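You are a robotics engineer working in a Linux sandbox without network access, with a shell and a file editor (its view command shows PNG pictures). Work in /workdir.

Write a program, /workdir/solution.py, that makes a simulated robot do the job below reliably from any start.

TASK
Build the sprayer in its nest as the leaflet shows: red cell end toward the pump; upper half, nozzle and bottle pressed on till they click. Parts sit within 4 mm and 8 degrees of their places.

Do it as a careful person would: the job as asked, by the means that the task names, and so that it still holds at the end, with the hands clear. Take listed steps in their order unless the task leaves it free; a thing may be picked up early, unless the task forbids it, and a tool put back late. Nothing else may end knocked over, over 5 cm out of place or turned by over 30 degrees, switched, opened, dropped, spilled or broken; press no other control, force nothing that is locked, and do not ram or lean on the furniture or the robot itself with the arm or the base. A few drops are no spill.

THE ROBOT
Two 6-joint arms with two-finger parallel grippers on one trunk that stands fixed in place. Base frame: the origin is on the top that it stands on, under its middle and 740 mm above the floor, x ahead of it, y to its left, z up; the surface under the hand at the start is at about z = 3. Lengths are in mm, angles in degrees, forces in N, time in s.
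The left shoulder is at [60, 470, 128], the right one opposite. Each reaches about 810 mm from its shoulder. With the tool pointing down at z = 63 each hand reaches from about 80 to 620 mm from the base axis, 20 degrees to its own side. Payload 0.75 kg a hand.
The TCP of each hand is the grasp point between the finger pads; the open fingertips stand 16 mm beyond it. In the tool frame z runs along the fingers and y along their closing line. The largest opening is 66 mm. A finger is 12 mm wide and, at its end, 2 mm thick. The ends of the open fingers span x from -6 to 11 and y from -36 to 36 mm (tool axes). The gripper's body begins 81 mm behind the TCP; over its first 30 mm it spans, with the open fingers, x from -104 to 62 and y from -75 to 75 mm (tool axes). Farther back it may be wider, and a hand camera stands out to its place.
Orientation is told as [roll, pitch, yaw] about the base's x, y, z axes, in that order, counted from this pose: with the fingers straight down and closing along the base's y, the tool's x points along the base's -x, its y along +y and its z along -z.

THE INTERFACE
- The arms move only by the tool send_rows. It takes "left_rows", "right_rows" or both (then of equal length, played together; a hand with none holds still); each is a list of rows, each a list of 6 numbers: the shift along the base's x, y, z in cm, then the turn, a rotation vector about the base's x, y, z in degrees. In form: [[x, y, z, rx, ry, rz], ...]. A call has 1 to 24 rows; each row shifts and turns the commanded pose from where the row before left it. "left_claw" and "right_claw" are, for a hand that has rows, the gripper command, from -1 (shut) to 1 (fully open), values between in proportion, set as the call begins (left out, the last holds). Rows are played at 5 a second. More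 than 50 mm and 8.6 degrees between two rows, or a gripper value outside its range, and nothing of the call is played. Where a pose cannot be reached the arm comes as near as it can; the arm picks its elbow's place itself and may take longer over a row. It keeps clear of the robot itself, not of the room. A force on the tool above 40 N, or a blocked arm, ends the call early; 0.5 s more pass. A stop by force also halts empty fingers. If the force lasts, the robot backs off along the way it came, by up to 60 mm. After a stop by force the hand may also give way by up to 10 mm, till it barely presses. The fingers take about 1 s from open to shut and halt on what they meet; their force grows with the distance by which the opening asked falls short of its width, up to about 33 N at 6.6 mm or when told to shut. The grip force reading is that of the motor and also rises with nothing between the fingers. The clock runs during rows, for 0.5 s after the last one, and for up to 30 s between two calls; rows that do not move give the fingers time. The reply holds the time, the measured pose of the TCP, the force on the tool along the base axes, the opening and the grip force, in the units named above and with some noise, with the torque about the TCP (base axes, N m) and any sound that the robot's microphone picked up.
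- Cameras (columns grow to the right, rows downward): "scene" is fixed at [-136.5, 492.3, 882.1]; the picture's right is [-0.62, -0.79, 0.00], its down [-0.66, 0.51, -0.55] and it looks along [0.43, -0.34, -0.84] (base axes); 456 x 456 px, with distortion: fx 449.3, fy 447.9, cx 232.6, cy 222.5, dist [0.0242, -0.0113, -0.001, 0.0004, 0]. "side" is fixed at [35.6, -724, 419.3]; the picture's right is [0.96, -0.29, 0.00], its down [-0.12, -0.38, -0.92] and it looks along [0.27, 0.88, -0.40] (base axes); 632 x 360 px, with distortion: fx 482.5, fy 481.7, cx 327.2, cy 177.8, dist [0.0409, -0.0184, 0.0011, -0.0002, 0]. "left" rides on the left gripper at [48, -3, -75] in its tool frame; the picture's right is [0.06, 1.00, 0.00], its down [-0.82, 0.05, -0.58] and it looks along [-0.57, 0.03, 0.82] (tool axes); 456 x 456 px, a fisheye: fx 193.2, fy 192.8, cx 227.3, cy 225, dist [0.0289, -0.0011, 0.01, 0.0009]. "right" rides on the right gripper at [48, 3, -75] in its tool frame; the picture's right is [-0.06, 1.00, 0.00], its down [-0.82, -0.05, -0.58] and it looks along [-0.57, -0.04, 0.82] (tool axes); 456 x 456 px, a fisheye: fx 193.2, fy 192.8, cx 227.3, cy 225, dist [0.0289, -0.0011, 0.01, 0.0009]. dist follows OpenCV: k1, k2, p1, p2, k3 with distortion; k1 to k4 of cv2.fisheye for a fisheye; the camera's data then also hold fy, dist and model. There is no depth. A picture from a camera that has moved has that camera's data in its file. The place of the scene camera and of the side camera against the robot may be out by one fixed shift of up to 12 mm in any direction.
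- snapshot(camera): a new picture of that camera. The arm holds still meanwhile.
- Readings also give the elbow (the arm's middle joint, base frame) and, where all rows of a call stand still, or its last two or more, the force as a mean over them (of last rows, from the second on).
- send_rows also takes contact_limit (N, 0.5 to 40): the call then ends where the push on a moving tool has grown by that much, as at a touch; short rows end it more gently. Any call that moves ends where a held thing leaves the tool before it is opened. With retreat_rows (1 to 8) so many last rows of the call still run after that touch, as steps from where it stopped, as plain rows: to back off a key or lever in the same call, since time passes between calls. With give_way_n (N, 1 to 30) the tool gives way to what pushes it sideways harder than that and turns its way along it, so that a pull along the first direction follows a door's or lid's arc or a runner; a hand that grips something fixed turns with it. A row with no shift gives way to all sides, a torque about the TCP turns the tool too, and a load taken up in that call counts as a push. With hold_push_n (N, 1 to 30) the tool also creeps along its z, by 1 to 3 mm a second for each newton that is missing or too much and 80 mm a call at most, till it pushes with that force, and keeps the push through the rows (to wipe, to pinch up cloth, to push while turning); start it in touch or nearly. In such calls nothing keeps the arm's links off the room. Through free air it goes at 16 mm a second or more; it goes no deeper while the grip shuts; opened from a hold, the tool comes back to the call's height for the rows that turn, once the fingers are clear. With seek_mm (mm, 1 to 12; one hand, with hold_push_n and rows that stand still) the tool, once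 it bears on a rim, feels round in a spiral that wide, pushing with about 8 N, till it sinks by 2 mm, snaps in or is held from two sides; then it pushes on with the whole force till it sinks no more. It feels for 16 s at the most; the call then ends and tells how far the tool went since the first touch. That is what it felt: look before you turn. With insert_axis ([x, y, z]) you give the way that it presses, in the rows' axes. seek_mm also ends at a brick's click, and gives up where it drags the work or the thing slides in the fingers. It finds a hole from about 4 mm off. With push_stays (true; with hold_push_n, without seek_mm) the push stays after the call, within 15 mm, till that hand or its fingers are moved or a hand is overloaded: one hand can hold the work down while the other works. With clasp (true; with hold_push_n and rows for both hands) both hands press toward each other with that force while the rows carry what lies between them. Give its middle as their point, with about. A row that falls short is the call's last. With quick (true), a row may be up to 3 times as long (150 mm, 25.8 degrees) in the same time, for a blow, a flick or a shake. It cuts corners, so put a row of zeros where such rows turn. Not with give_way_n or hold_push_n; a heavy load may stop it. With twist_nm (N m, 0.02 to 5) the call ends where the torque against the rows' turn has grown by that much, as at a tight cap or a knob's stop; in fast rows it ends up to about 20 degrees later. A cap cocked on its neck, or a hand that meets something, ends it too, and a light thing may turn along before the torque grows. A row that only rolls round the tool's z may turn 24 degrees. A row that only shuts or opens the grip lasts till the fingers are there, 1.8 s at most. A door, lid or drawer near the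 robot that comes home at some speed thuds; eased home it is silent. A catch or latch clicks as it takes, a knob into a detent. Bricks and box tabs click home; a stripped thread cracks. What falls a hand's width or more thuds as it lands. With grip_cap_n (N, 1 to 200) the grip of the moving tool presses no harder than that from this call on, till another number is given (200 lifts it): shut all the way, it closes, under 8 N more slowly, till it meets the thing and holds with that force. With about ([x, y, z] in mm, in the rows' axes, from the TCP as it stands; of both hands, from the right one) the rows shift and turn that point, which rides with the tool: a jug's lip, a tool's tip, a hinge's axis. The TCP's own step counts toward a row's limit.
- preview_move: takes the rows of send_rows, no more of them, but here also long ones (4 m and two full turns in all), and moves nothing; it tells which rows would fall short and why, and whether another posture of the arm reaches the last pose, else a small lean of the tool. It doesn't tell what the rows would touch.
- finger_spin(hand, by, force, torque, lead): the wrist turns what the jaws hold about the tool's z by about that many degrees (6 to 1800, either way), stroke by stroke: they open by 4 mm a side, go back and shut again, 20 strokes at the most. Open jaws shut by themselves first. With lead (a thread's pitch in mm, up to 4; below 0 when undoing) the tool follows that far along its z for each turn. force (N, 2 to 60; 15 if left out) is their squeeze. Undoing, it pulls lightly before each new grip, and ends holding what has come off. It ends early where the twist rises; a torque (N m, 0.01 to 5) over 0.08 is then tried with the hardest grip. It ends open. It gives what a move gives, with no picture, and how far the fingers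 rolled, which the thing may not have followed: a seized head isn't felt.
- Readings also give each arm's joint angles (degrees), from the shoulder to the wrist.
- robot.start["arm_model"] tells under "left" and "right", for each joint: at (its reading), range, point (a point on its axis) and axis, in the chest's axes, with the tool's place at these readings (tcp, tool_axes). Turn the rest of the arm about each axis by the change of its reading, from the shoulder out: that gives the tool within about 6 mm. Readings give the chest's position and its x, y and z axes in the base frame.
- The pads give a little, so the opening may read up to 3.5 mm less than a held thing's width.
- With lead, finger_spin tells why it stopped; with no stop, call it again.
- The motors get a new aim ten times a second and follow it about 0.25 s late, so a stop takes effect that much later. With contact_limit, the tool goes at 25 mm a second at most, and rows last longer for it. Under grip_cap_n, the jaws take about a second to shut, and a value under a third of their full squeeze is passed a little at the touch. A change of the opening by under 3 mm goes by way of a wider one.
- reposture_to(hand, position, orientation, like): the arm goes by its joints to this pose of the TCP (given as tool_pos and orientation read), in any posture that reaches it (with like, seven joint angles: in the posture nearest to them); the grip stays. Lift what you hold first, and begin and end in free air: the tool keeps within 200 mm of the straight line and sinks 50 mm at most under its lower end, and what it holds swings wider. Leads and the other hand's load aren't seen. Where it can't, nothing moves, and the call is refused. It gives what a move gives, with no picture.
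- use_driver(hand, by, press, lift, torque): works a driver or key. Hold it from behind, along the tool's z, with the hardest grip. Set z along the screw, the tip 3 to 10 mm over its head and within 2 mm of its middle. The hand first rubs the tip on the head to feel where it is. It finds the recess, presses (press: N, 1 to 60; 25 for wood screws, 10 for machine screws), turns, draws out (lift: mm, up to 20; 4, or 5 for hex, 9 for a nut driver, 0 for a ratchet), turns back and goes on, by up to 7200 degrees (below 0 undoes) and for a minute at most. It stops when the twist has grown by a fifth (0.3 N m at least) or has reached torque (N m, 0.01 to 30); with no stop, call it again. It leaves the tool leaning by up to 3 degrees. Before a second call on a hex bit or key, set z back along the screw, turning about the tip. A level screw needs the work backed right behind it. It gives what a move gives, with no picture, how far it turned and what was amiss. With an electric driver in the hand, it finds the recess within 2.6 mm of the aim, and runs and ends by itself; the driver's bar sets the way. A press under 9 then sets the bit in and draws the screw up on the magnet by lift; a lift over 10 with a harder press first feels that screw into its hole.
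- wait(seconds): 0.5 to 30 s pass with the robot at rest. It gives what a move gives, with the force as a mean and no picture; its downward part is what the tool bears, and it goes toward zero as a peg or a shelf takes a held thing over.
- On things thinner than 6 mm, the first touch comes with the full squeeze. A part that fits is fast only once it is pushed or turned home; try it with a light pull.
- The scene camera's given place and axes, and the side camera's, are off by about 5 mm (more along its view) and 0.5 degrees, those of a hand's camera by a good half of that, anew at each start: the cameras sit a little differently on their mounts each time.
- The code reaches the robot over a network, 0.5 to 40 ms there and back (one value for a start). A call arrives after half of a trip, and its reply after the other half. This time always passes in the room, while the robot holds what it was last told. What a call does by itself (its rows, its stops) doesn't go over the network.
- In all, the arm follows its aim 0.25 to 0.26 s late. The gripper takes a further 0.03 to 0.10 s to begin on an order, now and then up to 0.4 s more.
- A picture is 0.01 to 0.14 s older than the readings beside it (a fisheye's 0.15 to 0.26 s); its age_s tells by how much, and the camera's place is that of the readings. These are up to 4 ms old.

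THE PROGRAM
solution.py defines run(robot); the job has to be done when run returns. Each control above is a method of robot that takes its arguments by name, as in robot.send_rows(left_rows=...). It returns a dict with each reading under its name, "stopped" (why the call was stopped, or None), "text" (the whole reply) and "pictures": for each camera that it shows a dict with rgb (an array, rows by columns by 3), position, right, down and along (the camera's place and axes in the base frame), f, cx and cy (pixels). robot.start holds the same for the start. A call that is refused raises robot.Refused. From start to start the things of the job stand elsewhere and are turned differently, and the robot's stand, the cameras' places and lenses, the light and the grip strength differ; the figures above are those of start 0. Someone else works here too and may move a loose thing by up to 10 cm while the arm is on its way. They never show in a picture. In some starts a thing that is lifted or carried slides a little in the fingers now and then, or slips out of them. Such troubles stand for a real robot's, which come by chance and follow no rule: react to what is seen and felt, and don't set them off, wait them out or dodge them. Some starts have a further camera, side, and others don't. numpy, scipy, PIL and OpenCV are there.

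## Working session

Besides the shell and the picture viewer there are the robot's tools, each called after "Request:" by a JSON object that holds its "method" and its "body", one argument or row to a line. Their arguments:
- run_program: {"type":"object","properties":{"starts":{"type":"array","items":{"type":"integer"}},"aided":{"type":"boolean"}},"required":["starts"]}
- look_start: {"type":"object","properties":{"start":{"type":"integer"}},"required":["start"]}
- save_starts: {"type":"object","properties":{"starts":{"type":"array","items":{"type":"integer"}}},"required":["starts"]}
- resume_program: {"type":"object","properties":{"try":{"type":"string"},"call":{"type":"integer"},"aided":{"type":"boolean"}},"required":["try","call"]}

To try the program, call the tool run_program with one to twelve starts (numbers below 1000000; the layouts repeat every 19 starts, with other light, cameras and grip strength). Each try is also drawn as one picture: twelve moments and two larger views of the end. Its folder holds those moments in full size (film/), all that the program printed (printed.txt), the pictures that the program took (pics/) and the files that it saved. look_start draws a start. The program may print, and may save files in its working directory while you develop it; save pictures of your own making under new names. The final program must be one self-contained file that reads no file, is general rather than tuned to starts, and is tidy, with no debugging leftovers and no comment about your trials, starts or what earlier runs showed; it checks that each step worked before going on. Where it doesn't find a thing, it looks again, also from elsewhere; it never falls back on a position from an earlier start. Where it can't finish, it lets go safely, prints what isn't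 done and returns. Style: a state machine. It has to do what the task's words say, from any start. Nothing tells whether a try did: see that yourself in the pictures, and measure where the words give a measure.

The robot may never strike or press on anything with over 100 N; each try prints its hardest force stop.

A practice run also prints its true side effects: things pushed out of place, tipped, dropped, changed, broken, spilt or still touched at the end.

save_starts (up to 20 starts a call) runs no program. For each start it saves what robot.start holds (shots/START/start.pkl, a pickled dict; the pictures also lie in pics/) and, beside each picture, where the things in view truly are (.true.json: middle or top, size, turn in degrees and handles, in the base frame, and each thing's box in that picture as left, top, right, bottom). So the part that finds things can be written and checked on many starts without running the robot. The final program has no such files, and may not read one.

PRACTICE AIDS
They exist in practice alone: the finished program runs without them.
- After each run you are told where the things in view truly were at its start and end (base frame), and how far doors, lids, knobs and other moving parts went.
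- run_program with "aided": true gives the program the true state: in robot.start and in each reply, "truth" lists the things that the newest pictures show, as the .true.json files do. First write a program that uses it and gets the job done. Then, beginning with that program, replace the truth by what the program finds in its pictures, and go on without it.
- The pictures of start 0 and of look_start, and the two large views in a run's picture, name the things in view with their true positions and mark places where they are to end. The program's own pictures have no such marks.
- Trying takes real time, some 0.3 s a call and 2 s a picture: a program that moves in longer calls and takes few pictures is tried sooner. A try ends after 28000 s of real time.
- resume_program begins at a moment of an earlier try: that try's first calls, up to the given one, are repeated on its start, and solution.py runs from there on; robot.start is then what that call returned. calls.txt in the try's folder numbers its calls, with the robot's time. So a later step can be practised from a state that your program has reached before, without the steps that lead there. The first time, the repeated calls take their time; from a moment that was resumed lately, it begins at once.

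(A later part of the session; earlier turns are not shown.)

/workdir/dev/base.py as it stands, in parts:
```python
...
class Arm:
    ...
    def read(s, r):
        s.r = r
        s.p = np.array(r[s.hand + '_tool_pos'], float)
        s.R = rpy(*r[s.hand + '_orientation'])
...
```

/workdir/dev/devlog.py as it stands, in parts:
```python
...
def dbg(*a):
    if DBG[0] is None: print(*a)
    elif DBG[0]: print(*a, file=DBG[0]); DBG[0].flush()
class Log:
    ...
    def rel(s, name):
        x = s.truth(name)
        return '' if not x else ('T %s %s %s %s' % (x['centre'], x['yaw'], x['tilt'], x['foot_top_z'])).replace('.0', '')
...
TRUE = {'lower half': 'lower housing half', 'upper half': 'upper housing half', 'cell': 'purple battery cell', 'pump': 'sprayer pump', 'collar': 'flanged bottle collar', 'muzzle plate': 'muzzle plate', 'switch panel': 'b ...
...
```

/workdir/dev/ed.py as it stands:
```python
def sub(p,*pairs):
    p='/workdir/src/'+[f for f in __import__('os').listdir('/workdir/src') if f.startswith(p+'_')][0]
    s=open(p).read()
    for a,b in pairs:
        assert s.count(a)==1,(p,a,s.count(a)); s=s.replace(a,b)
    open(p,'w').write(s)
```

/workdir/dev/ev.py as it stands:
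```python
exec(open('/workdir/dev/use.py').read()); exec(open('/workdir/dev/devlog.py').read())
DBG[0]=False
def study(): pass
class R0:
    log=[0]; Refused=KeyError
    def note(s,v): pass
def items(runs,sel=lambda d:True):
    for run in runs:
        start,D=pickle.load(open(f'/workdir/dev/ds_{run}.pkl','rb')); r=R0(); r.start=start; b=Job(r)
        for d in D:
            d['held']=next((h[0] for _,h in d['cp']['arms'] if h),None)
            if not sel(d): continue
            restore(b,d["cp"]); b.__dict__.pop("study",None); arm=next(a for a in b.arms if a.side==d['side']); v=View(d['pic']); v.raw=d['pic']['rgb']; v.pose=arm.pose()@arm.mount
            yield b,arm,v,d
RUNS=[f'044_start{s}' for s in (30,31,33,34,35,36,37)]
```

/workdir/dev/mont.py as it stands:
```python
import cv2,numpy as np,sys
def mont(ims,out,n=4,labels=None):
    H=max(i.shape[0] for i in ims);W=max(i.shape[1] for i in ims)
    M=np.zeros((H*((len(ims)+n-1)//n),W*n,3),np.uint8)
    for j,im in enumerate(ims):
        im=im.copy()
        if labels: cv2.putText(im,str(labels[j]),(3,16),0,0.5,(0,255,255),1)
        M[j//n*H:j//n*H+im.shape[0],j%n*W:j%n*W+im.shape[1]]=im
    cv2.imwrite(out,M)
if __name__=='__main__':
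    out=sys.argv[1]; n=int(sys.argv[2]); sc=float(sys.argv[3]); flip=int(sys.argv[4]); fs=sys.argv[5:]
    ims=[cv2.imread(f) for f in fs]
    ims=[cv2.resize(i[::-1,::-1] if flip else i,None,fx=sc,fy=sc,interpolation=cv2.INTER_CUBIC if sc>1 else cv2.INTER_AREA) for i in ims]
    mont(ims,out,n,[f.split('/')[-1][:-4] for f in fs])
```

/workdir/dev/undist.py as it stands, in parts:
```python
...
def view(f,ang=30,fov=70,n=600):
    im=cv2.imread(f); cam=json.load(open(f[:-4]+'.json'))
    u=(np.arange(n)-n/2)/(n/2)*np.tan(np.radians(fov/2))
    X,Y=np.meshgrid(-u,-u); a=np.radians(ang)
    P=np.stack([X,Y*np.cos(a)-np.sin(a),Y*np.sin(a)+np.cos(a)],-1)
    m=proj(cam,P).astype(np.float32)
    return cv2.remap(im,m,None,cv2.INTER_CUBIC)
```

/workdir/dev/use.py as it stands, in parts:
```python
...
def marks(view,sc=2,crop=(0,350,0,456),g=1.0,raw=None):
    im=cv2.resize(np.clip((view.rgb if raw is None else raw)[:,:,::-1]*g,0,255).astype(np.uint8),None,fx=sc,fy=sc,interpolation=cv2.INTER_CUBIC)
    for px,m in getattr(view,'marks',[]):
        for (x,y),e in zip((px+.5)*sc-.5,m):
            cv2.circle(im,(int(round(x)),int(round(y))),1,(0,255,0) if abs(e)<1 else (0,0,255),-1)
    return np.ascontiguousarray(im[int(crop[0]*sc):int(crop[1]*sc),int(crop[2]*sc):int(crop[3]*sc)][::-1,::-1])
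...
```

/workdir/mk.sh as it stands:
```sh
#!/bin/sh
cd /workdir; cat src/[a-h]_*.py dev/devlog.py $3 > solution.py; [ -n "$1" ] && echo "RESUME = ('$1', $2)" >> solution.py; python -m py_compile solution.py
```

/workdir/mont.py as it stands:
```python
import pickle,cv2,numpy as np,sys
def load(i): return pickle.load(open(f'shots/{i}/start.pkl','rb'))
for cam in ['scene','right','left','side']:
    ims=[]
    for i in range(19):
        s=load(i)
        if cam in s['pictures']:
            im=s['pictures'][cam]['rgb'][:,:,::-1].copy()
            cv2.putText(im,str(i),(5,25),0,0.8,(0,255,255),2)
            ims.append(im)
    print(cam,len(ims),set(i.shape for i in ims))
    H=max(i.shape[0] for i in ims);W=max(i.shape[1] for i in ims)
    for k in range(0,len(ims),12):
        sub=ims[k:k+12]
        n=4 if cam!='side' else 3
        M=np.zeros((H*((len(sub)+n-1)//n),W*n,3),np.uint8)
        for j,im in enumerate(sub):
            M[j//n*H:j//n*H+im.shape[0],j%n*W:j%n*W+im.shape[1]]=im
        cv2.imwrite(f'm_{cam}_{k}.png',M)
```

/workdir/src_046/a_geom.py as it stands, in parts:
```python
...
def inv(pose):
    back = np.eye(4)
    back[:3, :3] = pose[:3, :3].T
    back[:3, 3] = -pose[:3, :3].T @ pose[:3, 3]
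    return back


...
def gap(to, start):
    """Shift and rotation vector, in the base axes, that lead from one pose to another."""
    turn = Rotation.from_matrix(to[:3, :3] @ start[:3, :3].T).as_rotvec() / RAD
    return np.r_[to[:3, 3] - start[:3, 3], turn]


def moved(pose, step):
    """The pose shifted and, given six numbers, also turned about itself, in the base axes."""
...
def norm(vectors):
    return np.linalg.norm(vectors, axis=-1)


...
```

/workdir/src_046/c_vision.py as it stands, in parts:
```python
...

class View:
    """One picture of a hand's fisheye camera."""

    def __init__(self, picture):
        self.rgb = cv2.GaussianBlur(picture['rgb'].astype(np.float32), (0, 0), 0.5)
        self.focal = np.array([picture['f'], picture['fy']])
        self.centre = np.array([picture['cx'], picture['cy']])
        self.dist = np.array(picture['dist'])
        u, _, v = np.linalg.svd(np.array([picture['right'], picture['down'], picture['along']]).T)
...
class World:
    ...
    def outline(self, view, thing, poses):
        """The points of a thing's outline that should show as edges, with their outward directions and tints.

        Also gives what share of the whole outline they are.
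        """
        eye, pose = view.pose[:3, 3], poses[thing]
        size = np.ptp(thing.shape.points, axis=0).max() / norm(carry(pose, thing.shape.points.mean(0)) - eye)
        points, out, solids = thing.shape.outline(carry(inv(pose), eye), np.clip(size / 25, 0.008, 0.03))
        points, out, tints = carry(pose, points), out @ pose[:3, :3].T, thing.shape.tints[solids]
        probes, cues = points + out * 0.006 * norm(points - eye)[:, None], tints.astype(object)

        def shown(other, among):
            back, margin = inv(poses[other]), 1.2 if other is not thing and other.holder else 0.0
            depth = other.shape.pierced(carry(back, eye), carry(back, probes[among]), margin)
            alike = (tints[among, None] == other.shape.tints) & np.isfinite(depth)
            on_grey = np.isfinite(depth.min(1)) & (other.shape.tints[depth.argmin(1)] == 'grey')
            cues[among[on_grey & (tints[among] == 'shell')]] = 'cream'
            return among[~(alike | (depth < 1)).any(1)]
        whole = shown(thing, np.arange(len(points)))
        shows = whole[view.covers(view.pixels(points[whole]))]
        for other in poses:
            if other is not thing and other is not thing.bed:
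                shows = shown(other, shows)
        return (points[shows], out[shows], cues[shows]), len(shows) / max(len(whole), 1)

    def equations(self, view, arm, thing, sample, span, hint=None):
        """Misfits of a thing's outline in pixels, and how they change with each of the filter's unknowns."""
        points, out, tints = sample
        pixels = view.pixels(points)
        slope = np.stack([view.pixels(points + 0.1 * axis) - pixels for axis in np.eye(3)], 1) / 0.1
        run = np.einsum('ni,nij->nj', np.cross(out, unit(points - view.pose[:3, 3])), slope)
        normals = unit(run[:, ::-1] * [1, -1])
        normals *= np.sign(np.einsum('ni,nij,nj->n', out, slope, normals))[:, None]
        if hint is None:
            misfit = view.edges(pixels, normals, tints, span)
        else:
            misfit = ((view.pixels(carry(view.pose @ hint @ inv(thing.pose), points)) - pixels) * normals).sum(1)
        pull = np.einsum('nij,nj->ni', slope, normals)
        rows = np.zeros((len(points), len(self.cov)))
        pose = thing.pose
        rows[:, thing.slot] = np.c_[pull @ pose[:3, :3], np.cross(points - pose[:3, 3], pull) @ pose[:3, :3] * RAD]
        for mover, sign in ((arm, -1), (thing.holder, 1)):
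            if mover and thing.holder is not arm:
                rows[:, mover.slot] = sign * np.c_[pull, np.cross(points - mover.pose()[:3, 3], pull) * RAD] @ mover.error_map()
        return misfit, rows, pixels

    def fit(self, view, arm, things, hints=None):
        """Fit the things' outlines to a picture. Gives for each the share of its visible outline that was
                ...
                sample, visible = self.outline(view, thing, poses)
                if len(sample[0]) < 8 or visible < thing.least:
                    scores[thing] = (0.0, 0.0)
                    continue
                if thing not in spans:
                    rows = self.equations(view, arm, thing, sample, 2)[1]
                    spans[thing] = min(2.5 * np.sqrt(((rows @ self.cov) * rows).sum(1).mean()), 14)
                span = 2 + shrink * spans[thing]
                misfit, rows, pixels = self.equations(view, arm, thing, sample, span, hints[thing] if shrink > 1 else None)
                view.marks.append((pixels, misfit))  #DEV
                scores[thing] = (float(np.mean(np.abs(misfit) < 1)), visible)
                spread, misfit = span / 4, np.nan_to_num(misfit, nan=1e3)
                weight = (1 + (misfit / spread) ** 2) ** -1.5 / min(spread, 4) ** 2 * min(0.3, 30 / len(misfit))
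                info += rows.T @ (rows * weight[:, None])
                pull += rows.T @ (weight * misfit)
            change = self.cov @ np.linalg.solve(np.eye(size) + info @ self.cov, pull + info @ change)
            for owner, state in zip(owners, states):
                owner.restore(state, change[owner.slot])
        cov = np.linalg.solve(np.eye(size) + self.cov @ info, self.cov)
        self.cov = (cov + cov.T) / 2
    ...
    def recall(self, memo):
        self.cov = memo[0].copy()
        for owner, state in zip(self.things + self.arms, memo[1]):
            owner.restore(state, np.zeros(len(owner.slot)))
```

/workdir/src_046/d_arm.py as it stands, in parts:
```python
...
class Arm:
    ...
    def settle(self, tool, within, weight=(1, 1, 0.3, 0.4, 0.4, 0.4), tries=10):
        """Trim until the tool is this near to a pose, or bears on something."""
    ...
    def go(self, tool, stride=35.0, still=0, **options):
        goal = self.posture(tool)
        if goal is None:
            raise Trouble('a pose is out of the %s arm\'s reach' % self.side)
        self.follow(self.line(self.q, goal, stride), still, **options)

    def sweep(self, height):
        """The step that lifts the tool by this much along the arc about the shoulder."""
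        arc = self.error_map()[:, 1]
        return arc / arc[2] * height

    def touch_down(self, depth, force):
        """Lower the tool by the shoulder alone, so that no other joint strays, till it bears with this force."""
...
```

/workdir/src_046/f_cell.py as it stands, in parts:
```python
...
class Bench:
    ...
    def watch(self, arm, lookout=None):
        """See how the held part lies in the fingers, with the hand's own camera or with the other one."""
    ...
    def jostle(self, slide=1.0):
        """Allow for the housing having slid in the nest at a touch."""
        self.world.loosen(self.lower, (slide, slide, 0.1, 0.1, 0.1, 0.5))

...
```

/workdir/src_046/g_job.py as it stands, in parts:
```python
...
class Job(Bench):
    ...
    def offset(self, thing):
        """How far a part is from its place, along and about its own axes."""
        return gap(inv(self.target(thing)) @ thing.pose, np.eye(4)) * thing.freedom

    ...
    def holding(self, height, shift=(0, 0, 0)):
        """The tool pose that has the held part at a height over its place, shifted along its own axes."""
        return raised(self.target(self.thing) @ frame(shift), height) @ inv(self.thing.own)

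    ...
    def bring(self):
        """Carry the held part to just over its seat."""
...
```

View /workdir/v.png

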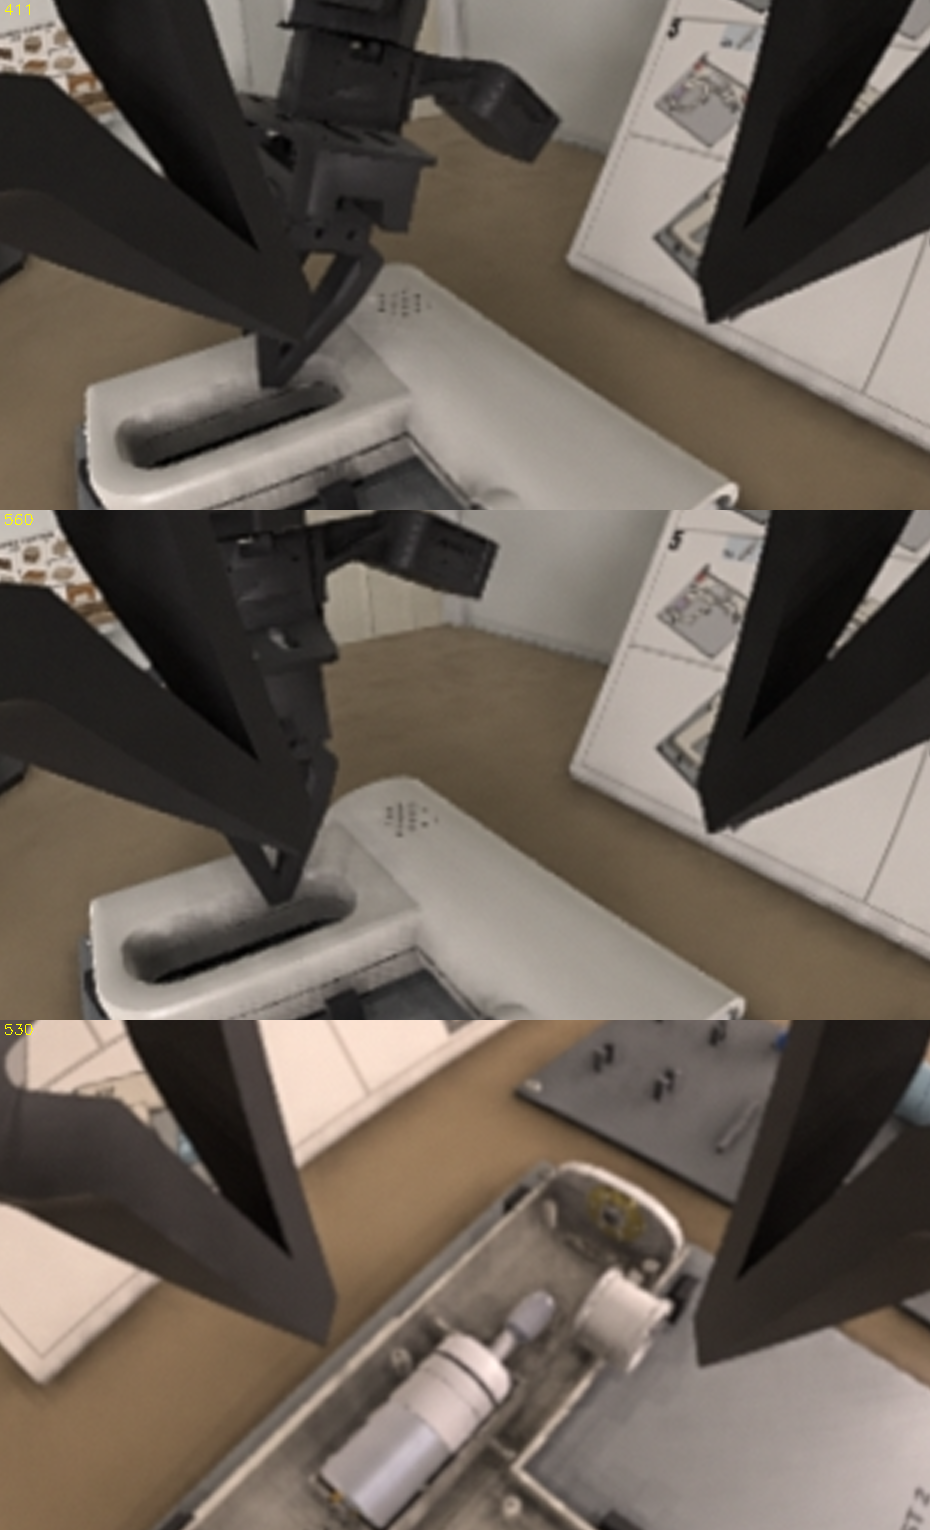

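```bash
cd /workdir; cat > x1.py <<'EOF'
def experiment(job):
    arm, up = job.arm, job.upper
    lookout = job.bring()
    w = (1, 1, 0.25, 1.3, 1.3, 1.3)
    arm.go(job.holding(12), 8, still=2); job.watch(arm, lookout)
    for sx, sy in [(0.7, -0.7), (0.7, 0.7), (2, 0), (0, -2), (0, 2), (-2, 0), (-1, 1), (-1, -1), (0, 1), (-1, 0), (0, 0), (1, 1.5), (-1.5, 1.5)]:
        shift = np.array([sx, sy, 0])
        arm.go(moved(job.holding(0, shift), arm.sweep(10)), 5, still=2, learn=0.3)
        job.watch(arm, lookout)
        arm.settle(moved(job.holding(0, shift), arm.sweep(9)), 0.5, w)
        arm.touch_down(16, 2.5)
        job.jostle()
        job.watch(arm, lookout)
        dbg('RESULT', shift[:2], job.offset(up).round(1), job.robot.rel('upper half'), job.robot.rel('lower half'), job.robot.rel('muzzle plate'), job.robot.rel('switch panel'), job.world.clicks)
        if job.world.clicks > 0: break
EOF
./mk.sh 046_start40 293 x1.py
```

```text
(no output)
```

Request:
{"method": "resume_program", "body": {
  "try": "046_start40",
  "call": 293,
  "aided": true
}}

```text
start 40: the program ran to its end; ended at 497 s after 101 calls; force stops 0; side effects: sg cover is still touched; picture: runs/047_start40/film.png
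truly, at the start (base frame, mm): lower housing half middle [178.0, 266.0, 8.0], turned -66.0 degrees; sprayer pump middle [124.0, -123.0, 12.0], turned 116.0 degrees; purple battery cell middle [299.0, 98.0, 15.0], turned 109.0 degrees; flanged bottle collar middle [230.0, -261.0, 20.0], turned -90.0 degrees; black-keyed switch panel middle [395.0, -225.0, 23.0], turned 0.0 degrees; muzzle plate middle [395.0, -301.0, 23.0], turned 0.0 degrees; upper housing half middle [492.0, 354.0, 10.0], turned 136.0 degrees; spray nozzle middle [334.0, -327.0, 15.0], turned 0.0 degrees; sprayer bottle middle [239.0, -322.0, 24.0], turned -90.0 degrees; sprayer leaflet middle [573.0, -178.0, 133.0], turned -93.0 degrees
truly, at the end (base frame, mm): lower housing half middle [283.0, -19.0, 18.0], turned -90.0 degrees; sprayer pump middle [342.0, -20.0, 28.0], turned -90.0 degrees; purple battery cell middle [243.0, 60.0, 23.0], turned -90.0 degrees; flanged bottle collar middle [315.0, -77.0, 28.0], turned -90.0 degrees; black-keyed switch panel middle [342.0, 75.0, 28.0], turned 0.0 degrees; muzzle plate middle [342.0, -118.0, 29.0], turned 0.0 degrees; upper housing half middle [283.0, -19.0, 39.0], turned -90.0 degrees; spray nozzle middle [334.0, -327.0, 15.0], turned 0.0 degrees; sprayer bottle middle [239.0, -322.0, 24.0], turned -90.0 degrees; sprayer leaflet middle [573.0, -178.0, 133.0], turned -93.0 degrees
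truly, parts that move: door lever turns from 0 (shut) to 40 (open) degrees: -0 at the start, -0 to -0 on the way, -0 at the end
```

```bash
cd /workdir; grep "RESULT\|HEARD\|touch" runs/047_start40/dbg.txt | cut -c1-220
```

```text
   touch 6.1 F -3.4 4.91 lag 1.5
RESULT [ 0.7 -0.7] [ 0.6  1.1  3.4 -0.6 -0.5  0.3] T [285, -19, 40] -89 1 [28, 52] T [285, -19, 18] -90 0 [8, 28] T [345, -118, 28] 0 90 [10, 46] T [344, 75, 28] 1 89 [10, 46] 0
   touch 6.7 F -1.1 3.87 lag 1.3
RESULT [0.7 0.7] [ 0.8  0.5  3.8 -0.3 -0.3  0.4] T [285, -20, 40] -89 1 [29, 51] T [285, -19, 18] -90 0 [8, 28] T [345, -118, 28] 0 90 [10, 46] T [344, 74, 28] 1 90 [11, 45] 0
   touch 3.8 F -2.5 6.8 lag 1.2
RESULT [2 0] [ 3.7 -3.3  9.2 -1.3 -1.5  0.6] T [288, -24, 44] -89 2 [29, 60] T [285, -19, 18] -90 0 [8, 28] T [345, -118, 28] 0 90 [10, 46] T [345, 74, 28] 0 90 [10, 46] 0
   touch 4.8 F -3.9 9.48 lag 1.6
RESULT [ 0 -2] [ 0.8 -2.2  6.  -0.5 -1.3  0. ] T [285, -23, 41] -90 2 [28, 55] T [285, -20, 18] -90 0 [8, 28] T [345, -119, 28] 0 90 [10, 45] T [345, 73, 28] 0 90 [10, 45] 0
   touch 7.2 F -1.3 4.73 lag 1.0
RESULT [0 2] [-0.   0.6  3.4 -0.9 -0.2  0.2] T [285, -21, 40] -90 1 [28, 52] T [285, -20, 18] -90 0 [8, 28] T [345, -119, 28] 0 90 [10, 45] T [344, 73, 28] 0 90 [11, 45] 0
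   touch 5.3 F -4.4 5.5 lag 1.3
RESULT [-2  0] [-0.2 -1.6  6.2 -0.4 -0.7  0. ] T [284, -23, 42] -90 1 [30, 54] T [285, -20, 18] -90 0 [8, 28] T [345, -119, 28] 0 90 [10, 45] T [344, 73, 28] 0 90 [11, 45] 0
   HEARD snap 1
   touch 6.9 F -2.6 3.62 lag 1.4
RESULT [-1  1] [-0.8  0.7  2.3 -0.3 -0.2 -0.3] T [283, -19, 39] -90 0 [28, 49] T [283, -19, 18] -90 0 [8, 29] T [342, -118, 29] 0 90 [12, 46] T [342, 75, 28] 0 90 [11, 45] 1
```

```bash
cd /workdir; for part in nozzle bottle; do echo $part; for d in runs/04[46]_start*; do echo -n "$(basename $d | sed 's/_start/:/'): "; awk -v P="STATE push $part" 'index($0,P){on=1} on&&/STATE (release|recover)/{exit} on&&/   push/{print} on&&/HEARD/{print}' $d/dbg.txt | python -c "
import sys,re
ax=1 if '$part'=='nozzle' else 0
o=[]
for l in sys.stdin:
    if 'HEARD' in l: o.append(l.split()[1]); continue
    v=[float(x) for x in re.findall(r'-?\d+\.\d*',l)]
    o.append('%.0f:%.1f'%(v[ax],-v[6+ax]))
print(' '.join(o[:13]))"; done; done | grep -v ": $"
```

```text
nozzle
044:31: -11:4.0 -8:4.4 -5:4.5 -3:5.3 -2:6.8 -1:8.2 0:10.5 2:8.8 snap 4:10.7
044:33: -10:5.0 -8:5.4 -5:5.8 -2:6.7 -2:8.3 0:10.3 2:10.4 2:8.5 snap 3:10.0
044:34: -10:4.8 -7:6.9 -5:9.0 -4:11.3 -1:8.7 snap -0:10.7
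044:36: -11:3.4 -6:6.4 -4:7.0 -4:9.2 -2:9.6 -0:12.8 snap 2:11.4
044:37: -10:2.9 -9:3.4 -6:5.2 -5:7.1 -3:8.3 -3:4.6 snap 0:8.5
046:38: -10:5.4 -8:5.3 -6:5.8 -4:6.1 -3:8.8 -2:11.0 0:11.0 snap 3:10.3
046:39: -8:3.6 -7:4.5 -4:5.1 -2:6.3 -2:8.1 -0:8.6 1:10.0 snap 3:9.3
046:40: -10:3.7 -8:4.7 -5:5.0 -3:6.2 -2:7.7 -2:8.6 -0:10.5 2:9.9 snap 4:11.6
046:41: -11:3.5 -8:4.6 -5:5.1 -3:6.5 -1:8.2 -1:9.4 1:9.6 snap 4:11.3
046:42: -12:4.0 -7:4.6 -4:4.4 -2:5.8 -1:7.6 -1:8.5 0:9.8 1:11.8 snap 4:9.6
046:43: -10:4.7 -8:5.1 -4:6.7 -4:6.1 -2:8.9 -1:9.3 -1:12.7 -0:12.5 0:13.8 1:15.8 2:17.6 3:17.3 5:13.0
046:44: -11:4.6 -7:5.0 -6:0.5 -5:7.1 -4:9.4 -1:9.7 -0:10.7 snap 2:9.5
046:45: -11:4.2 -6:4.0 -5:4.7 -4:7.1 -3:8.2 -2:9.9 1:9.4 snap 2:10.6
046:46: -10:4.3 -7:4.3 -4:6.0 -3:-0.4 -2:6.0 -1:9.1 -0:10.8 2:9.3 snap 4:11.7
046:47: -11:4.5 -7:4.2 -4:6.3 -2:6.9 -2:9.4 1:11.0 snap 2:10.3
046:51: -12:4.5 -9:5.3 -6:8.0 -4:8.0 -2:9.5 snap -0:10.8
046:54: -13:4.8 -8:5.8 -6:5.5 -4:6.2 -3:8.3 -2:9.3 -1:11.1 snap 3:10.5
bottle
044:31: -19:3.6 -16:4.3 -14:5.7 -8:4.2 -4:4.3 -1:4.1 1:4.7 1:4.1 snap 2:7.1
044:33: -22:3.4 -18:2.6 -17:4.7 -16:7.0 -16:9.4 snap 1:5.5
044:34: -20:-2.4 -18:2.6 -17:4.6 -16:7.6 -16:9.8 snap 1:5.1
044:36: -21:4.4 -16:5.0 -16:7.8 -16:9.2 -15:13.8 snap 2:7.8
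044:37: -19:4.1 -16:4.0 -11:5.0 -9:5.1 -4:5.9 -2:5.9 0:5.8 snap 2:7.9
046:38: -18:-2.3 -16:2.9 -12:4.1 -8:3.8 -3:4.4 -0:3.2 0:4.5 0:0.6 snap 1:6.6
046:39: -20:3.3 -17:3.8 -16:4.6 -9:4.5 -3:3.8 -1:3.9 0:4.4 snap 2:6.1
046:40: -20:4.3 -18:5.6 -14:5.4 -8:3.4 -3:4.4 -2:4.5 1:4.7 1:3.7 1:6.1 snap 2:7.6
046:41: -20:1.8 -18:3.0 -16:3.4 -6:2.7 -4:3.4 1:2.7 1:3.4 1:4.0 snap 2:4.7
046:42: -18:2.0 -16:2.5 -13:3.8 -6:2.4 -3:2.7 -1:3.0 -0:2.9 0:4.5 snap 1:4.8
046:44: -21:4.3 -17:5.8 -16:5.7 -14:8.6 -2:5.6 -1:4.3 1:5.8 1:5.5 snap 3:7.2
046:45: -19:2.4 -17:2.8 -16:4.2 -8:3.4 -2:2.4 -1:2.9 1:2.9 1:3.9 snap 2:5.0
046:46: -20:3.7 -16:4.0 -16:5.1 -15:7.2 -2:4.2 -1:-2.1 1:3.0 1:5.6 snap 2:6.0
046:47: -17:-5.6 -17:-4.6 -17:-3.2 -17:0.8 -16:0.9 -16:2.5 -15:4.2 -12:5.1 -11:3.8 snap 1:1.5
046:51: -18:1.4 -14:2.5 -10:2.5 -9:2.6 -6:3.6 -1:2.8 1:2.6 2:3.0 snap 3:4.1
046:54: -19:2.4 -17:2.8 -15:3.4 -7:2.7 -4:3.2 -1:2.9 1:-0.3 snap 2:3.3
```

```bash
cd /workdir; for f in $(grep -l "left the tool" runs/*/dbg.txt); do echo "$f: $(grep -B12 'CUT.*left the tool' $f | grep 'STATE\|CUT' | cut -c1-60 | tr '\n' '|')"; done; echo; for f in runs/0[34]*/dbg.txt; do echo -n "$(dirname $f | sed 's/runs.//;s/_start/:/')[$(grep -c 'gripped' $f)] "; done
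```

```text
runs/033_start20/dbg.txt: STATE check cell call 98|STATE choose cell call 99|STATE fetch pump call 99|CUT right stopped in row 3 (right hand): the held thing left|
runs/044_start30/dbg.txt: STATE choose lower half call 105|STATE fetch cell call 105|STATE bed cell call 119|STATE recover cell call 120|CUT left stopped in row 3 (left hand): the held thing left t|
runs/044_start31/dbg.txt: STATE choose upper half call 322|STATE fetch upper half call 322|STATE recover upper half call 334|CUT left stopped in row 1 (left hand): the held thing left t|
runs/044_start33/dbg.txt: STATE lay lower half call 70|CUT left stopped in row 2 (left hand): the held thing left t|
runs/046_start43/dbg.txt: STATE choose cell call 34|STATE move_aside pump call 34|STATE park pump call 47|CUT right stopped in row 7 (right hand): the held thing left|STATE choose upper half call 363|STATE fetch upper half call 363|STATE close upper half call 376|CUT left stopped in row 3 (left hand): the held thing left t|

030:20[7] 030:25[7] 032:20[1] 032:22[8] 032:24[2] 032:25[2] 033:20[12] 033:22[7] 033:23[11] 033:24[7] 033:25[12] 033:27[7] 034:24[0] 035:24[0] 036:22[0] 037:24[0] 038:22[0] 039:24[0] 040:19[8] 040:21[10] 040:22[12] 040:24[11] 040:26[10] 040:27[10] 040:28[3] 040:29[10] 041:22[0] 042:22[0] 043:22[2] 044:30[10] 044:31[11] 044:32[0] 044:33[14] 044:34[14] 044:35[7] 044:36[12] 044:37[9] 045:36[0] 046:38[13] 046:39[11] 046:40[12] 046:41[11] 046:42[11] 046:43[15] 046:44[11] 046:45[13] 046:46[11] 046:47[15] 046:51[12] 046:54[11] 047:40[0] 
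```

```bash
cd /workdir; cat dev/use.py dev/ed.py; cat dev/ev2.py | head -30; cat /tmp/ds.log | grep 046
```

```text
import sys,pickle,glob,os
sys.path.insert(0,'/workdir/dev')
for f in sorted(glob.glob('/workdir/src/[a-h]_*.py')): exec(compile(open(f).read(),f,'exec'))
from mont import mont
np.set_printoptions(precision=2,suppress=True,linewidth=180)
class Fake:
    def __init__(s,start): s.start=start
def marks(view,sc=2,crop=(0,350,0,456),g=1.0,raw=None):
    im=cv2.resize(np.clip((view.rgb if raw is None else raw)[:,:,::-1]*g,0,255).astype(np.uint8),None,fx=sc,fy=sc,interpolation=cv2.INTER_CUBIC)
    for px,m in getattr(view,'marks',[]):
        for (x,y),e in zip((px+.5)*sc-.5,m):
            cv2.circle(im,(int(round(x)),int(round(y))),1,(0,255,0) if abs(e)<1 else (0,0,255),-1)
    return np.ascontiguousarray(im[int(crop[0]*sc):int(crop[1]*sc),int(crop[2]*sc):int(crop[3]*sc)][::-1,::-1])
def session(*runs):
    out=[]
    for run in runs:
        d=glob.glob(f'/workdir/runs/{run:03d}_*')[0]; L=pickle.load(open(d+'/log.pkl','rb'))
        for tag,side,i,pose,mount,op in pickle.load(open(d+'/shots.pkl','rb')):
            p=L[i][2]['pictures'][side]; v=View(p); v.raw=p['rgb']; v.pose=pose; v.prior=pose.copy(); v.tag=tag; v.id=f'{run}.{i}'; v.mount=mount; v.opening=op; out.append(v)
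    return out
def crop(v,centre,half,size=300,g=1.0,up=(0,0,1),fn=None):
    """perspective crop looking at centre, half = mm"""
    eye=v.pose[:3,3]; d=unit(np.asarray(centre,float)-eye); up=np.array(up,float)
    if abs(d@up)>0.95: up=np.array([1.,0,0])
    r=unit(np.cross(d,up)); u=np.cross(r,d); s=(np.arange(size)+.5)/size*2*half-half
    P=np.asarray(centre,float)+s[None,:,None]*r-s[:,None,None]*u
    im=cv2.remap(v.raw,v.pixels(P).astype(np.float32),None,cv2.INTER_CUBIC); im=np.ascontiguousarray(np.clip(im[:,:,::-1]*g,0,255).astype(np.uint8))
    if fn is not None:
        Q=fn(v)-eye; Q=Q/(Q@d)[:,None]*norm(centre-eye)
        for x,y in np.c_[Q@r+half,half-Q@u]*size/2/half-.5:
            if 0<=x<size-1 and 0<=y<size-1: im[int(round(y)),int(round(x))]=(0,0,255)
    return im
def ortho(v,F,x0,x1,y0,y1,res,g=1.0):
    xs=x1-(np.arange(int((x1-x0)*res))+.5)/res; ys=y1-(np.arange(int((y1-y0)*res))+.5)/res
    X,Y=np.meshgrid(xs,ys,indexing='ij'); P=carry(F,np.stack([X,Y,0*X],-1))
    return np.clip(cv2.remap(v.raw,v.pixels(P).astype(np.float32),None,cv2.INTER_CUBIC)*g,0,255).astype(np.uint8)
from vis0 import grid
def sub(p,*pairs):
    p='/workdir/src/'+[f for f in __import__('os').listdir('/workdir/src') if f.startswith(p+'_')][0]
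    s=open(p).read()
    for a,b in pairs:
        assert s.count(a)==1,(p,a,s.count(a)); s=s.replace(a,b)
    open(p,'w').write(s)
exec(open('/workdir/dev/ev.py').read())
import collections
V={'ratio':None,'lin':lambda r,g,b:(r+b-2*g)/250,'semi':lambda r,g,b:2*(r+b-2*g)/((r+b+2*g)*0.4+300)}
C=[('ratio',0.01),('ratio',0.7),('lin',0.01),('lin',0.7),('semi',0.7)]
R=collections.defaultdict(list)
for b,arm,v,d in items(RUNS,lambda d:'cell' in d['things'] and d['held'] is None):
    t=d['truth']['purple battery cell']; c=b.things['cell']; memo=b.world.memo()
    near=b.lower in b.seated and norm(b.offset(c)[:2])<6
    row=[]
    for tint,h in C:
        CELLT[0]=V[tint]; HALO[0]=h; b.world.recall(memo); w=View(d['pic']); w.pose=v.pose
        P=c.own.copy(); P[2,3]=t['centre'][2]
        if near: P=frame(P[:3,3],(0,0,heading(P)))
        b.world.suppose(c,P,(3,3,4,5,5,5))
        sc=b.world.fit(w,arm,[x for x in (b.nest,b.lower if b.lower in b.seated else None,c) if x])
        z=c.own[2,3]-t['centre'][2]; tilt=np.degrees(np.arcsin(c.own[2,0]))
        R[(near,tint,h)].append((z,sc[c][0],w.halos.get(c,0))); row.append('%5.1f %5.1f %.2f %4.1f'%(z,tilt,sc[c][0],w.halos.get(c,0)))
    if near and d['i']<260: print(d['run'][-2:],'%3d'%d['i'],d['side'][0],'z%d'%t['centre'][2],'h%3d'%v.pose[2,3],' | '.join(row))
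for k in sorted(R): a=np.array(R[k]); print(k,len(a),a.mean(0).round(2),a.std(0).round(2))
046_start40 98 560 561
046_start42 91 478 479
046_start44 108 585 586
046_start45 107 577 578
046_start47 122 644 645
046_start54 86 453 454
```

```bash
cd /workdir; python - <<'EOF'
exec(open('dev/ed.py').read())
sub('c',("""        probes, cues = points + out * 0.006 * norm(points - eye)[:, None], tints.astype(object)
""","""        probes, cues = points + out * 0.006 * norm(points - eye)[:, None], tints.astype(object)
        if thing.holder and ANY[0]:
            cues[tints == 'white'] = 'any'
"""),
("        return misfit, rows, pixels\n","        view.last = pixels  #DEV\n        return misfit, rows, normals\n"),
("""misfit, rows, pixels = self.equations(view, arm, thing, sample, span, hints[thing] if shrink > 1 else None)
                view.marks.append((pixels, misfit))  #DEV
                scores[thing] = (float(np.mean(np.abs(misfit) < 1)), visible)
""","""misfit, rows, normals = self.equations(view, arm, thing, sample, span, hints[thing] if shrink > 1 else None)
                view.marks.append((view.last, misfit))  #DEV
                rarity = (normals @ np.linalg.inv(normals.T @ normals + 0.02 * len(normals) * np.eye(2)) * normals).sum(1)
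                scores[thing] = (float(np.average(np.abs(misfit) < 1, weights=rarity if BAL[0] else None)), visible)
"""),
("class View:","ANY, BAL = [True], [True]\nclass View:"))
EOF
cat > dev/ev4.py <<'EOF'
exec(open('/workdir/dev/ev.py').read())
import collections
R=collections.defaultdict(list)
runs=[f'046_start{s}' for s in (38,39,40,41,42,43,44,45,46,47,51,54)]
names=('muzzle plate','switch panel','collar')
last=None
for b,arm,v,d in items(runs,lambda d:d['held'] in names and d['held'] in d['things']):
    t=b.things[d['held']]; a=t.holder
    key=(d['run'],d['held'],tuple(a.hold.round(3).ravel()))
    if key!=last: own={c:t.own.copy() for c in ((0,0),(0,1),(1,1))}; last=key; first=t.own.copy(); print()
    memo=b.world.memo(); row=[]
    for c in own:
        ANY[0],BAL[0]=c; b.world.recall(memo); t.own=own[c].copy()
        sc=b.world.fit(v,arm,[b.nest,b.lower,t])[t]
        if sc[0]>0.45: own[c]=t.own.copy()
        g=gap(inv(first)@t.own,np.eye(4)); R[(d['held'],c)].append(sc[0]); row.append('%.2f'%sc[0]+(' (%4.1f %4.1f %4.1f|%3.0f)'%(*g[:3],g[4]) if c[1] else ''))
    if d['held']!='collar': print(d['run'][-2:],d['i'],d['held'][:3],' '.join(row),d['truth'][TRUE[d['held']]]['tilt'])
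for k in sorted(R): a=np.array(R[k]); print(k,len(a),np.percentile(a,[0,5,15,50]).round(2))
EOF
python dev/ev4.py > /tmp/o.txt; tail -9 /tmp/o.txt; grep -v "^$" /tmp/o.txt | awk '$4<0.66 || $10<0.7' | head -70
```

```text
('collar', (0, 0)) 70 [0.58 0.69 0.77 0.85]
('collar', (0, 1)) 70 [0.59 0.69 0.77 0.85]
('collar', (1, 1)) 70 [0.74 0.85 0.88 0.93]
('muzzle plate', (0, 0)) 101 [0.   0.24 0.34 0.79]
('muzzle plate', (0, 1)) 101 [0.15 0.21 0.32 0.66]
('muzzle plate', (1, 1)) 101 [0.28 0.59 0.71 0.86]
('switch panel', (0, 0)) 132 [0.   0.02 0.28 0.79]
('switch panel', (0, 1)) 132 [0.   0.02 0.24 0.73]
('switch panel', (1, 1)) 132 [0.   0.19 0.36 0.84]
38 241 muz 0.23 0.15 (-0.2  0.0  1.0|  0) 0.64 (-0.4  0.1  0.9| -0) 90
38 245 muz 0.29 0.19 (-0.2 -0.1  0.9|  0) 0.66 (-0.2 -0.0  1.1| -0) 90
38 249 muz 0.26 0.17 (-0.2 -0.0  1.0|  0) 0.64 (-0.2 -0.0  1.1| -0) 90
38 253 muz 0.26 0.25 (-0.1 -0.2  1.0|  0) 0.97 (-0.5 -0.1  0.8| -0) 90
38 274 muz 0.97 0.98 ( 0.1 -0.3  0.6|  0) 1.00 ( 0.1 -0.3  0.6|  0) 90
38 316 swi 0.27 0.39 (-0.9 -0.1  0.5|  1) 0.90 (-1.0 -0.1  0.5|  1) 91
39 196 muz 0.94 0.88 ( 1.3 -0.2 -0.5|  0) 0.73 ( 0.3 -0.2 -0.1| -0) 90
39 198 muz 0.74 0.61 ( 1.3 -0.1 -0.6|  0) 0.67 ( 0.4 -0.2 -0.2| -1) 91
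39 201 muz 0.83 0.76 ( 1.3 -0.2 -0.7|  0) 0.71 ( 0.4 -0.2 -0.2| -1) 90
39 212 muz 0.74 0.65 ( 1.3 -0.1 -0.8|  0) 0.67 ( 0.5 -0.2 -0.1| -1) 91
39 242 swi 0.52 0.55 (-0.3 -0.7 -0.4| -1) 0.90 (-0.3 -0.5 -0.4| -1) 89
39 247 swi 0.76 0.85 ( 0.1 -0.6 -0.3| -3) 0.82 (-0.2 -0.7 -0.1| -2) 90
39 252 swi 0.74 0.84 ( 0.5 -0.5 -0.6| -3) 0.96 ( 0.4 -0.7 -0.6| -4) 91
39 259 swi 0.69 0.81 ( 0.5 -0.6 -0.6| -3) 0.93 ( 0.5 -0.7 -0.6| -4) 91
39 283 swi 0.80 0.51 (-0.5  0.9 -0.1|  0) 0.41 (-0.4  1.0 -0.1|  0) 94
39 285 swi 0.78 0.49 (-0.9  1.0 -0.1|  0) 0.26 (-0.2  0.5  0.2|  0) 89
39 288 swi 0.78 0.49 (-1.2  1.0 -0.1|  0) 0.24 (-0.2  0.5  0.2|  0) 88
39 309 swi 0.12 0.45 (-1.1  1.1  0.0|  0) 0.48 (-0.5  0.2 -0.5|  0) 88
39 319 swi 0.09 0.19 (-0.9  1.2 -0.2| -0) 0.19 (-0.2  0.2 -0.8|  0) 87
39 321 swi 0.41 0.24 ( 0.8  2.4 -2.7| -1) 0.17 ( 1.5  1.0 -2.7|  1) 88
39 331 swi 0.09 0.19 (-1.2  1.2 -0.3|  2) 0.22 (-0.6  0.1 -0.6|  3) 88
39 333 swi 0.48 0.28 (-0.9  2.1 -1.4| -5) 0.28 (-1.0 -0.5  0.1|  2) 89
39 346 swi 0.21 0.00 (-1.1  1.1 -0.1| -0) 0.06 (-0.6  0.2 -0.3|  0) 89
39 348 swi 0.39 0.02 (-0.9  1.9 -1.1| -2) 0.50 (-0.5 -0.9  0.2|  3) 89
39 354 swi 0.33 0.26 (-0.9  1.4 -1.2| -3) 0.37 (-0.3 -0.8 -0.0|  6) 89
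39 358 swi 0.38 0.24 (-0.9  1.4 -1.1| -2) 0.42 ( 0.0 -0.9  0.7|  3) 89
39 362 swi 0.36 0.24 (-0.9  1.9 -1.0| -2) 0.19 (-0.6 -1.0  0.4|  3) 90
39 385 swi 0.48 0.30 (-0.2  1.2 -0.1| -0) 0.39 (-0.4  0.6 -0.3|  0) 93
39 387 swi 0.58 0.12 (-0.5  0.3  0.6|  0) 0.20 (-0.5  0.3  0.6|  0) 88
39 390 swi 0.66 0.11 (-0.5  0.4  0.8|  1) 0.32 ( 0.2  0.5  0.4|  2) 86
39 410 swi 0.00 0.00 (-0.0  0.0  0.0| -0) 0.19 ( 0.9  0.0 -0.5|  0) 88
39 428 swi 0.00 0.00 ( 0.0  0.0 -0.0| -0) 0.00 ( 0.0  0.0 -0.0| -0) 88
39 430 swi 0.00 0.02 ( 0.6  0.6 -0.5|  0) 0.15 (-1.4 -0.8  1.2| -1) 87
39 443 swi 0.00 0.00 (-0.0  0.0  0.0| -0) 0.19 (-0.1 -0.0  0.2|  0) 87
39 445 swi 0.00 0.06 (-0.0 -0.3  0.0| -0) 0.21 (-2.2 -0.6  2.2|  0) 90
39 457 swi 0.00 0.00 ( 0.0  0.0 -0.0| -0) 0.44 (-0.1  0.0 -0.1|  0) 89
40 198 muz 0.91 0.86 ( 0.4 -0.2  0.1| -0) 0.80 ( 0.4 -0.1  0.4| -0) 90
40 200 muz 0.55 0.47 ( 0.4 -0.2  0.3| -0) 0.72 ( 0.5 -0.0  0.7| -1) 90
40 203 muz 0.82 0.64 ( 0.4 -0.1  0.6| -1) 0.91 ( 0.4 -0.0  0.9| -1) 89
40 213 muz 0.81 0.63 ( 0.5  0.0  0.9| -1) 0.89 ( 0.5  0.1  1.0| -2) 89
40 226 muz 0.71 0.59 ( 0.6  0.0  1.1| -1) 0.90 ( 0.6 -0.0  1.2| -2) 89
40 243 swi 0.86 0.76 ( 0.9 -0.0 -0.1| -0) 0.96 ( 0.6  0.0  0.3| -1) 91
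40 245 swi 0.71 0.73 ( 1.2 -0.0 -0.3| -1) 0.95 ( 1.0 -0.0 -0.4|  0) 89
40 248 swi 0.80 0.78 ( 1.4 -0.0 -0.5| -1) 0.88 ( 1.2 -0.1 -0.6|  0) 89
40 263 swi 0.78 0.71 ( 1.6 -0.1 -0.5| -2) 0.95 ( 1.4 -0.1 -0.7| -0) 90
40 273 swi 0.84 0.90 ( 1.7 -0.2 -0.2| -3) 0.91 ( 1.5 -0.2 -0.8| -0) 90
41 220 muz 0.83 0.72 ( 0.5 -0.3 -0.0| -0) 0.90 ( 0.2 -0.4  0.1| -0) 90
41 222 muz 0.39 0.34 ( 0.7 -0.3  0.0| -0) 0.91 ( 0.6 -0.3 -0.1| -1) 91
41 226 muz 0.36 0.33 ( 0.8 -0.2 -0.0| -0) 0.77 ( 0.7 -0.4  0.0| -1) 91
41 230 muz 0.44 0.38 ( 0.7 -0.2 -0.0| -0) 0.75 ( 0.7 -0.6  0.0| -1) 91
41 233 muz 0.80 0.82 ( 1.1 -0.3  0.5|  0) 0.92 ( 1.2 -0.5  1.0| -0) 94
41 240 muz 0.42 0.32 ( 0.7 -0.3  0.0|  1) 0.76 ( 0.4 -0.3 -0.4|  1) 90
41 251 muz 0.44 0.34 ( 1.0 -0.3  0.6|  1) 0.77 ( 0.4 -0.3 -0.4|  2) 91
41 253 muz 0.44 0.34 ( 1.1 -0.3  0.8|  1) 0.80 ( 0.5 -0.3 -0.4|  2) 90
41 262 muz 0.28 0.25 ( 1.0 -0.3  0.7|  1) 0.77 ( 0.5 -0.2 -0.4|  2) 89
41 268 muz 0.14 0.18 ( 1.2 -0.3  0.5|  0) 0.98 ( 0.7 -0.1 -0.1|  1) 91
41 326 swi 1.00 1.00 ( 0.3 -0.1 -0.2| -0) 1.00 ( 0.4 -0.1 -0.2| -0) 90
41 328 swi 0.48 0.45 ( 0.4 -0.0 -0.3|  0) 0.72 ( 0.5 -0.2 -0.4| -0) 90
41 331 swi 0.44 0.34 ( 0.3  0.0 -0.5| -0) 0.85 ( 0.2 -0.1 -1.9| -2) 92
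41 337 swi 0.09 0.12 ( 0.3 -0.1 -0.4|  0) 0.74 ( 0.2 -0.1 -2.2| -3) 93
41 341 swi 0.09 0.06 ( 0.3 -0.1 -0.4|  0) 0.80 (-0.0 -0.1 -2.9| -2) 93
41 345 swi 0.27 0.32 ( 0.3 -0.2 -0.7|  0) 0.86 ( 0.0 -0.1 -1.1|  0) 93
41 374 swi 0.75 0.48 (-0.1 -0.1 -0.2| -0) 0.48 (-0.1  0.2 -0.1| -0) 93
41 376 swi 0.74 0.48 (-0.2 -0.0 -0.2| -0) 0.49 (-0.3  0.2 -0.0| -1) 89
41 379 swi 0.74 0.48 (-0.3 -0.0 -0.2| -1) 0.47 (-0.4  0.2 -0.1| -1) 90
41 394 swi 0.77 0.49 (-0.4  0.2 -0.2| -1) 0.49 (-0.5  0.3  0.0| -1) 90
41 410 swi 0.72 0.47 (-0.5  0.2 -0.1| -1) 0.47 (-0.5  0.3  0.0| -1) 89
41 412 swi 0.77 0.49 (-0.5  0.3 -0.1| -1) 0.48 (-0.6  0.3  0.0| -1) 90
41 421 swi 0.70 0.46 (-0.5  0.2 -0.1| -1) 0.46 (-0.5  0.3  0.1| -1) 90
41 423 swi 0.76 0.47 (-0.5  0.2 -0.1| -1) 0.48 (-0.6  0.3  0.1| -1) 90
```

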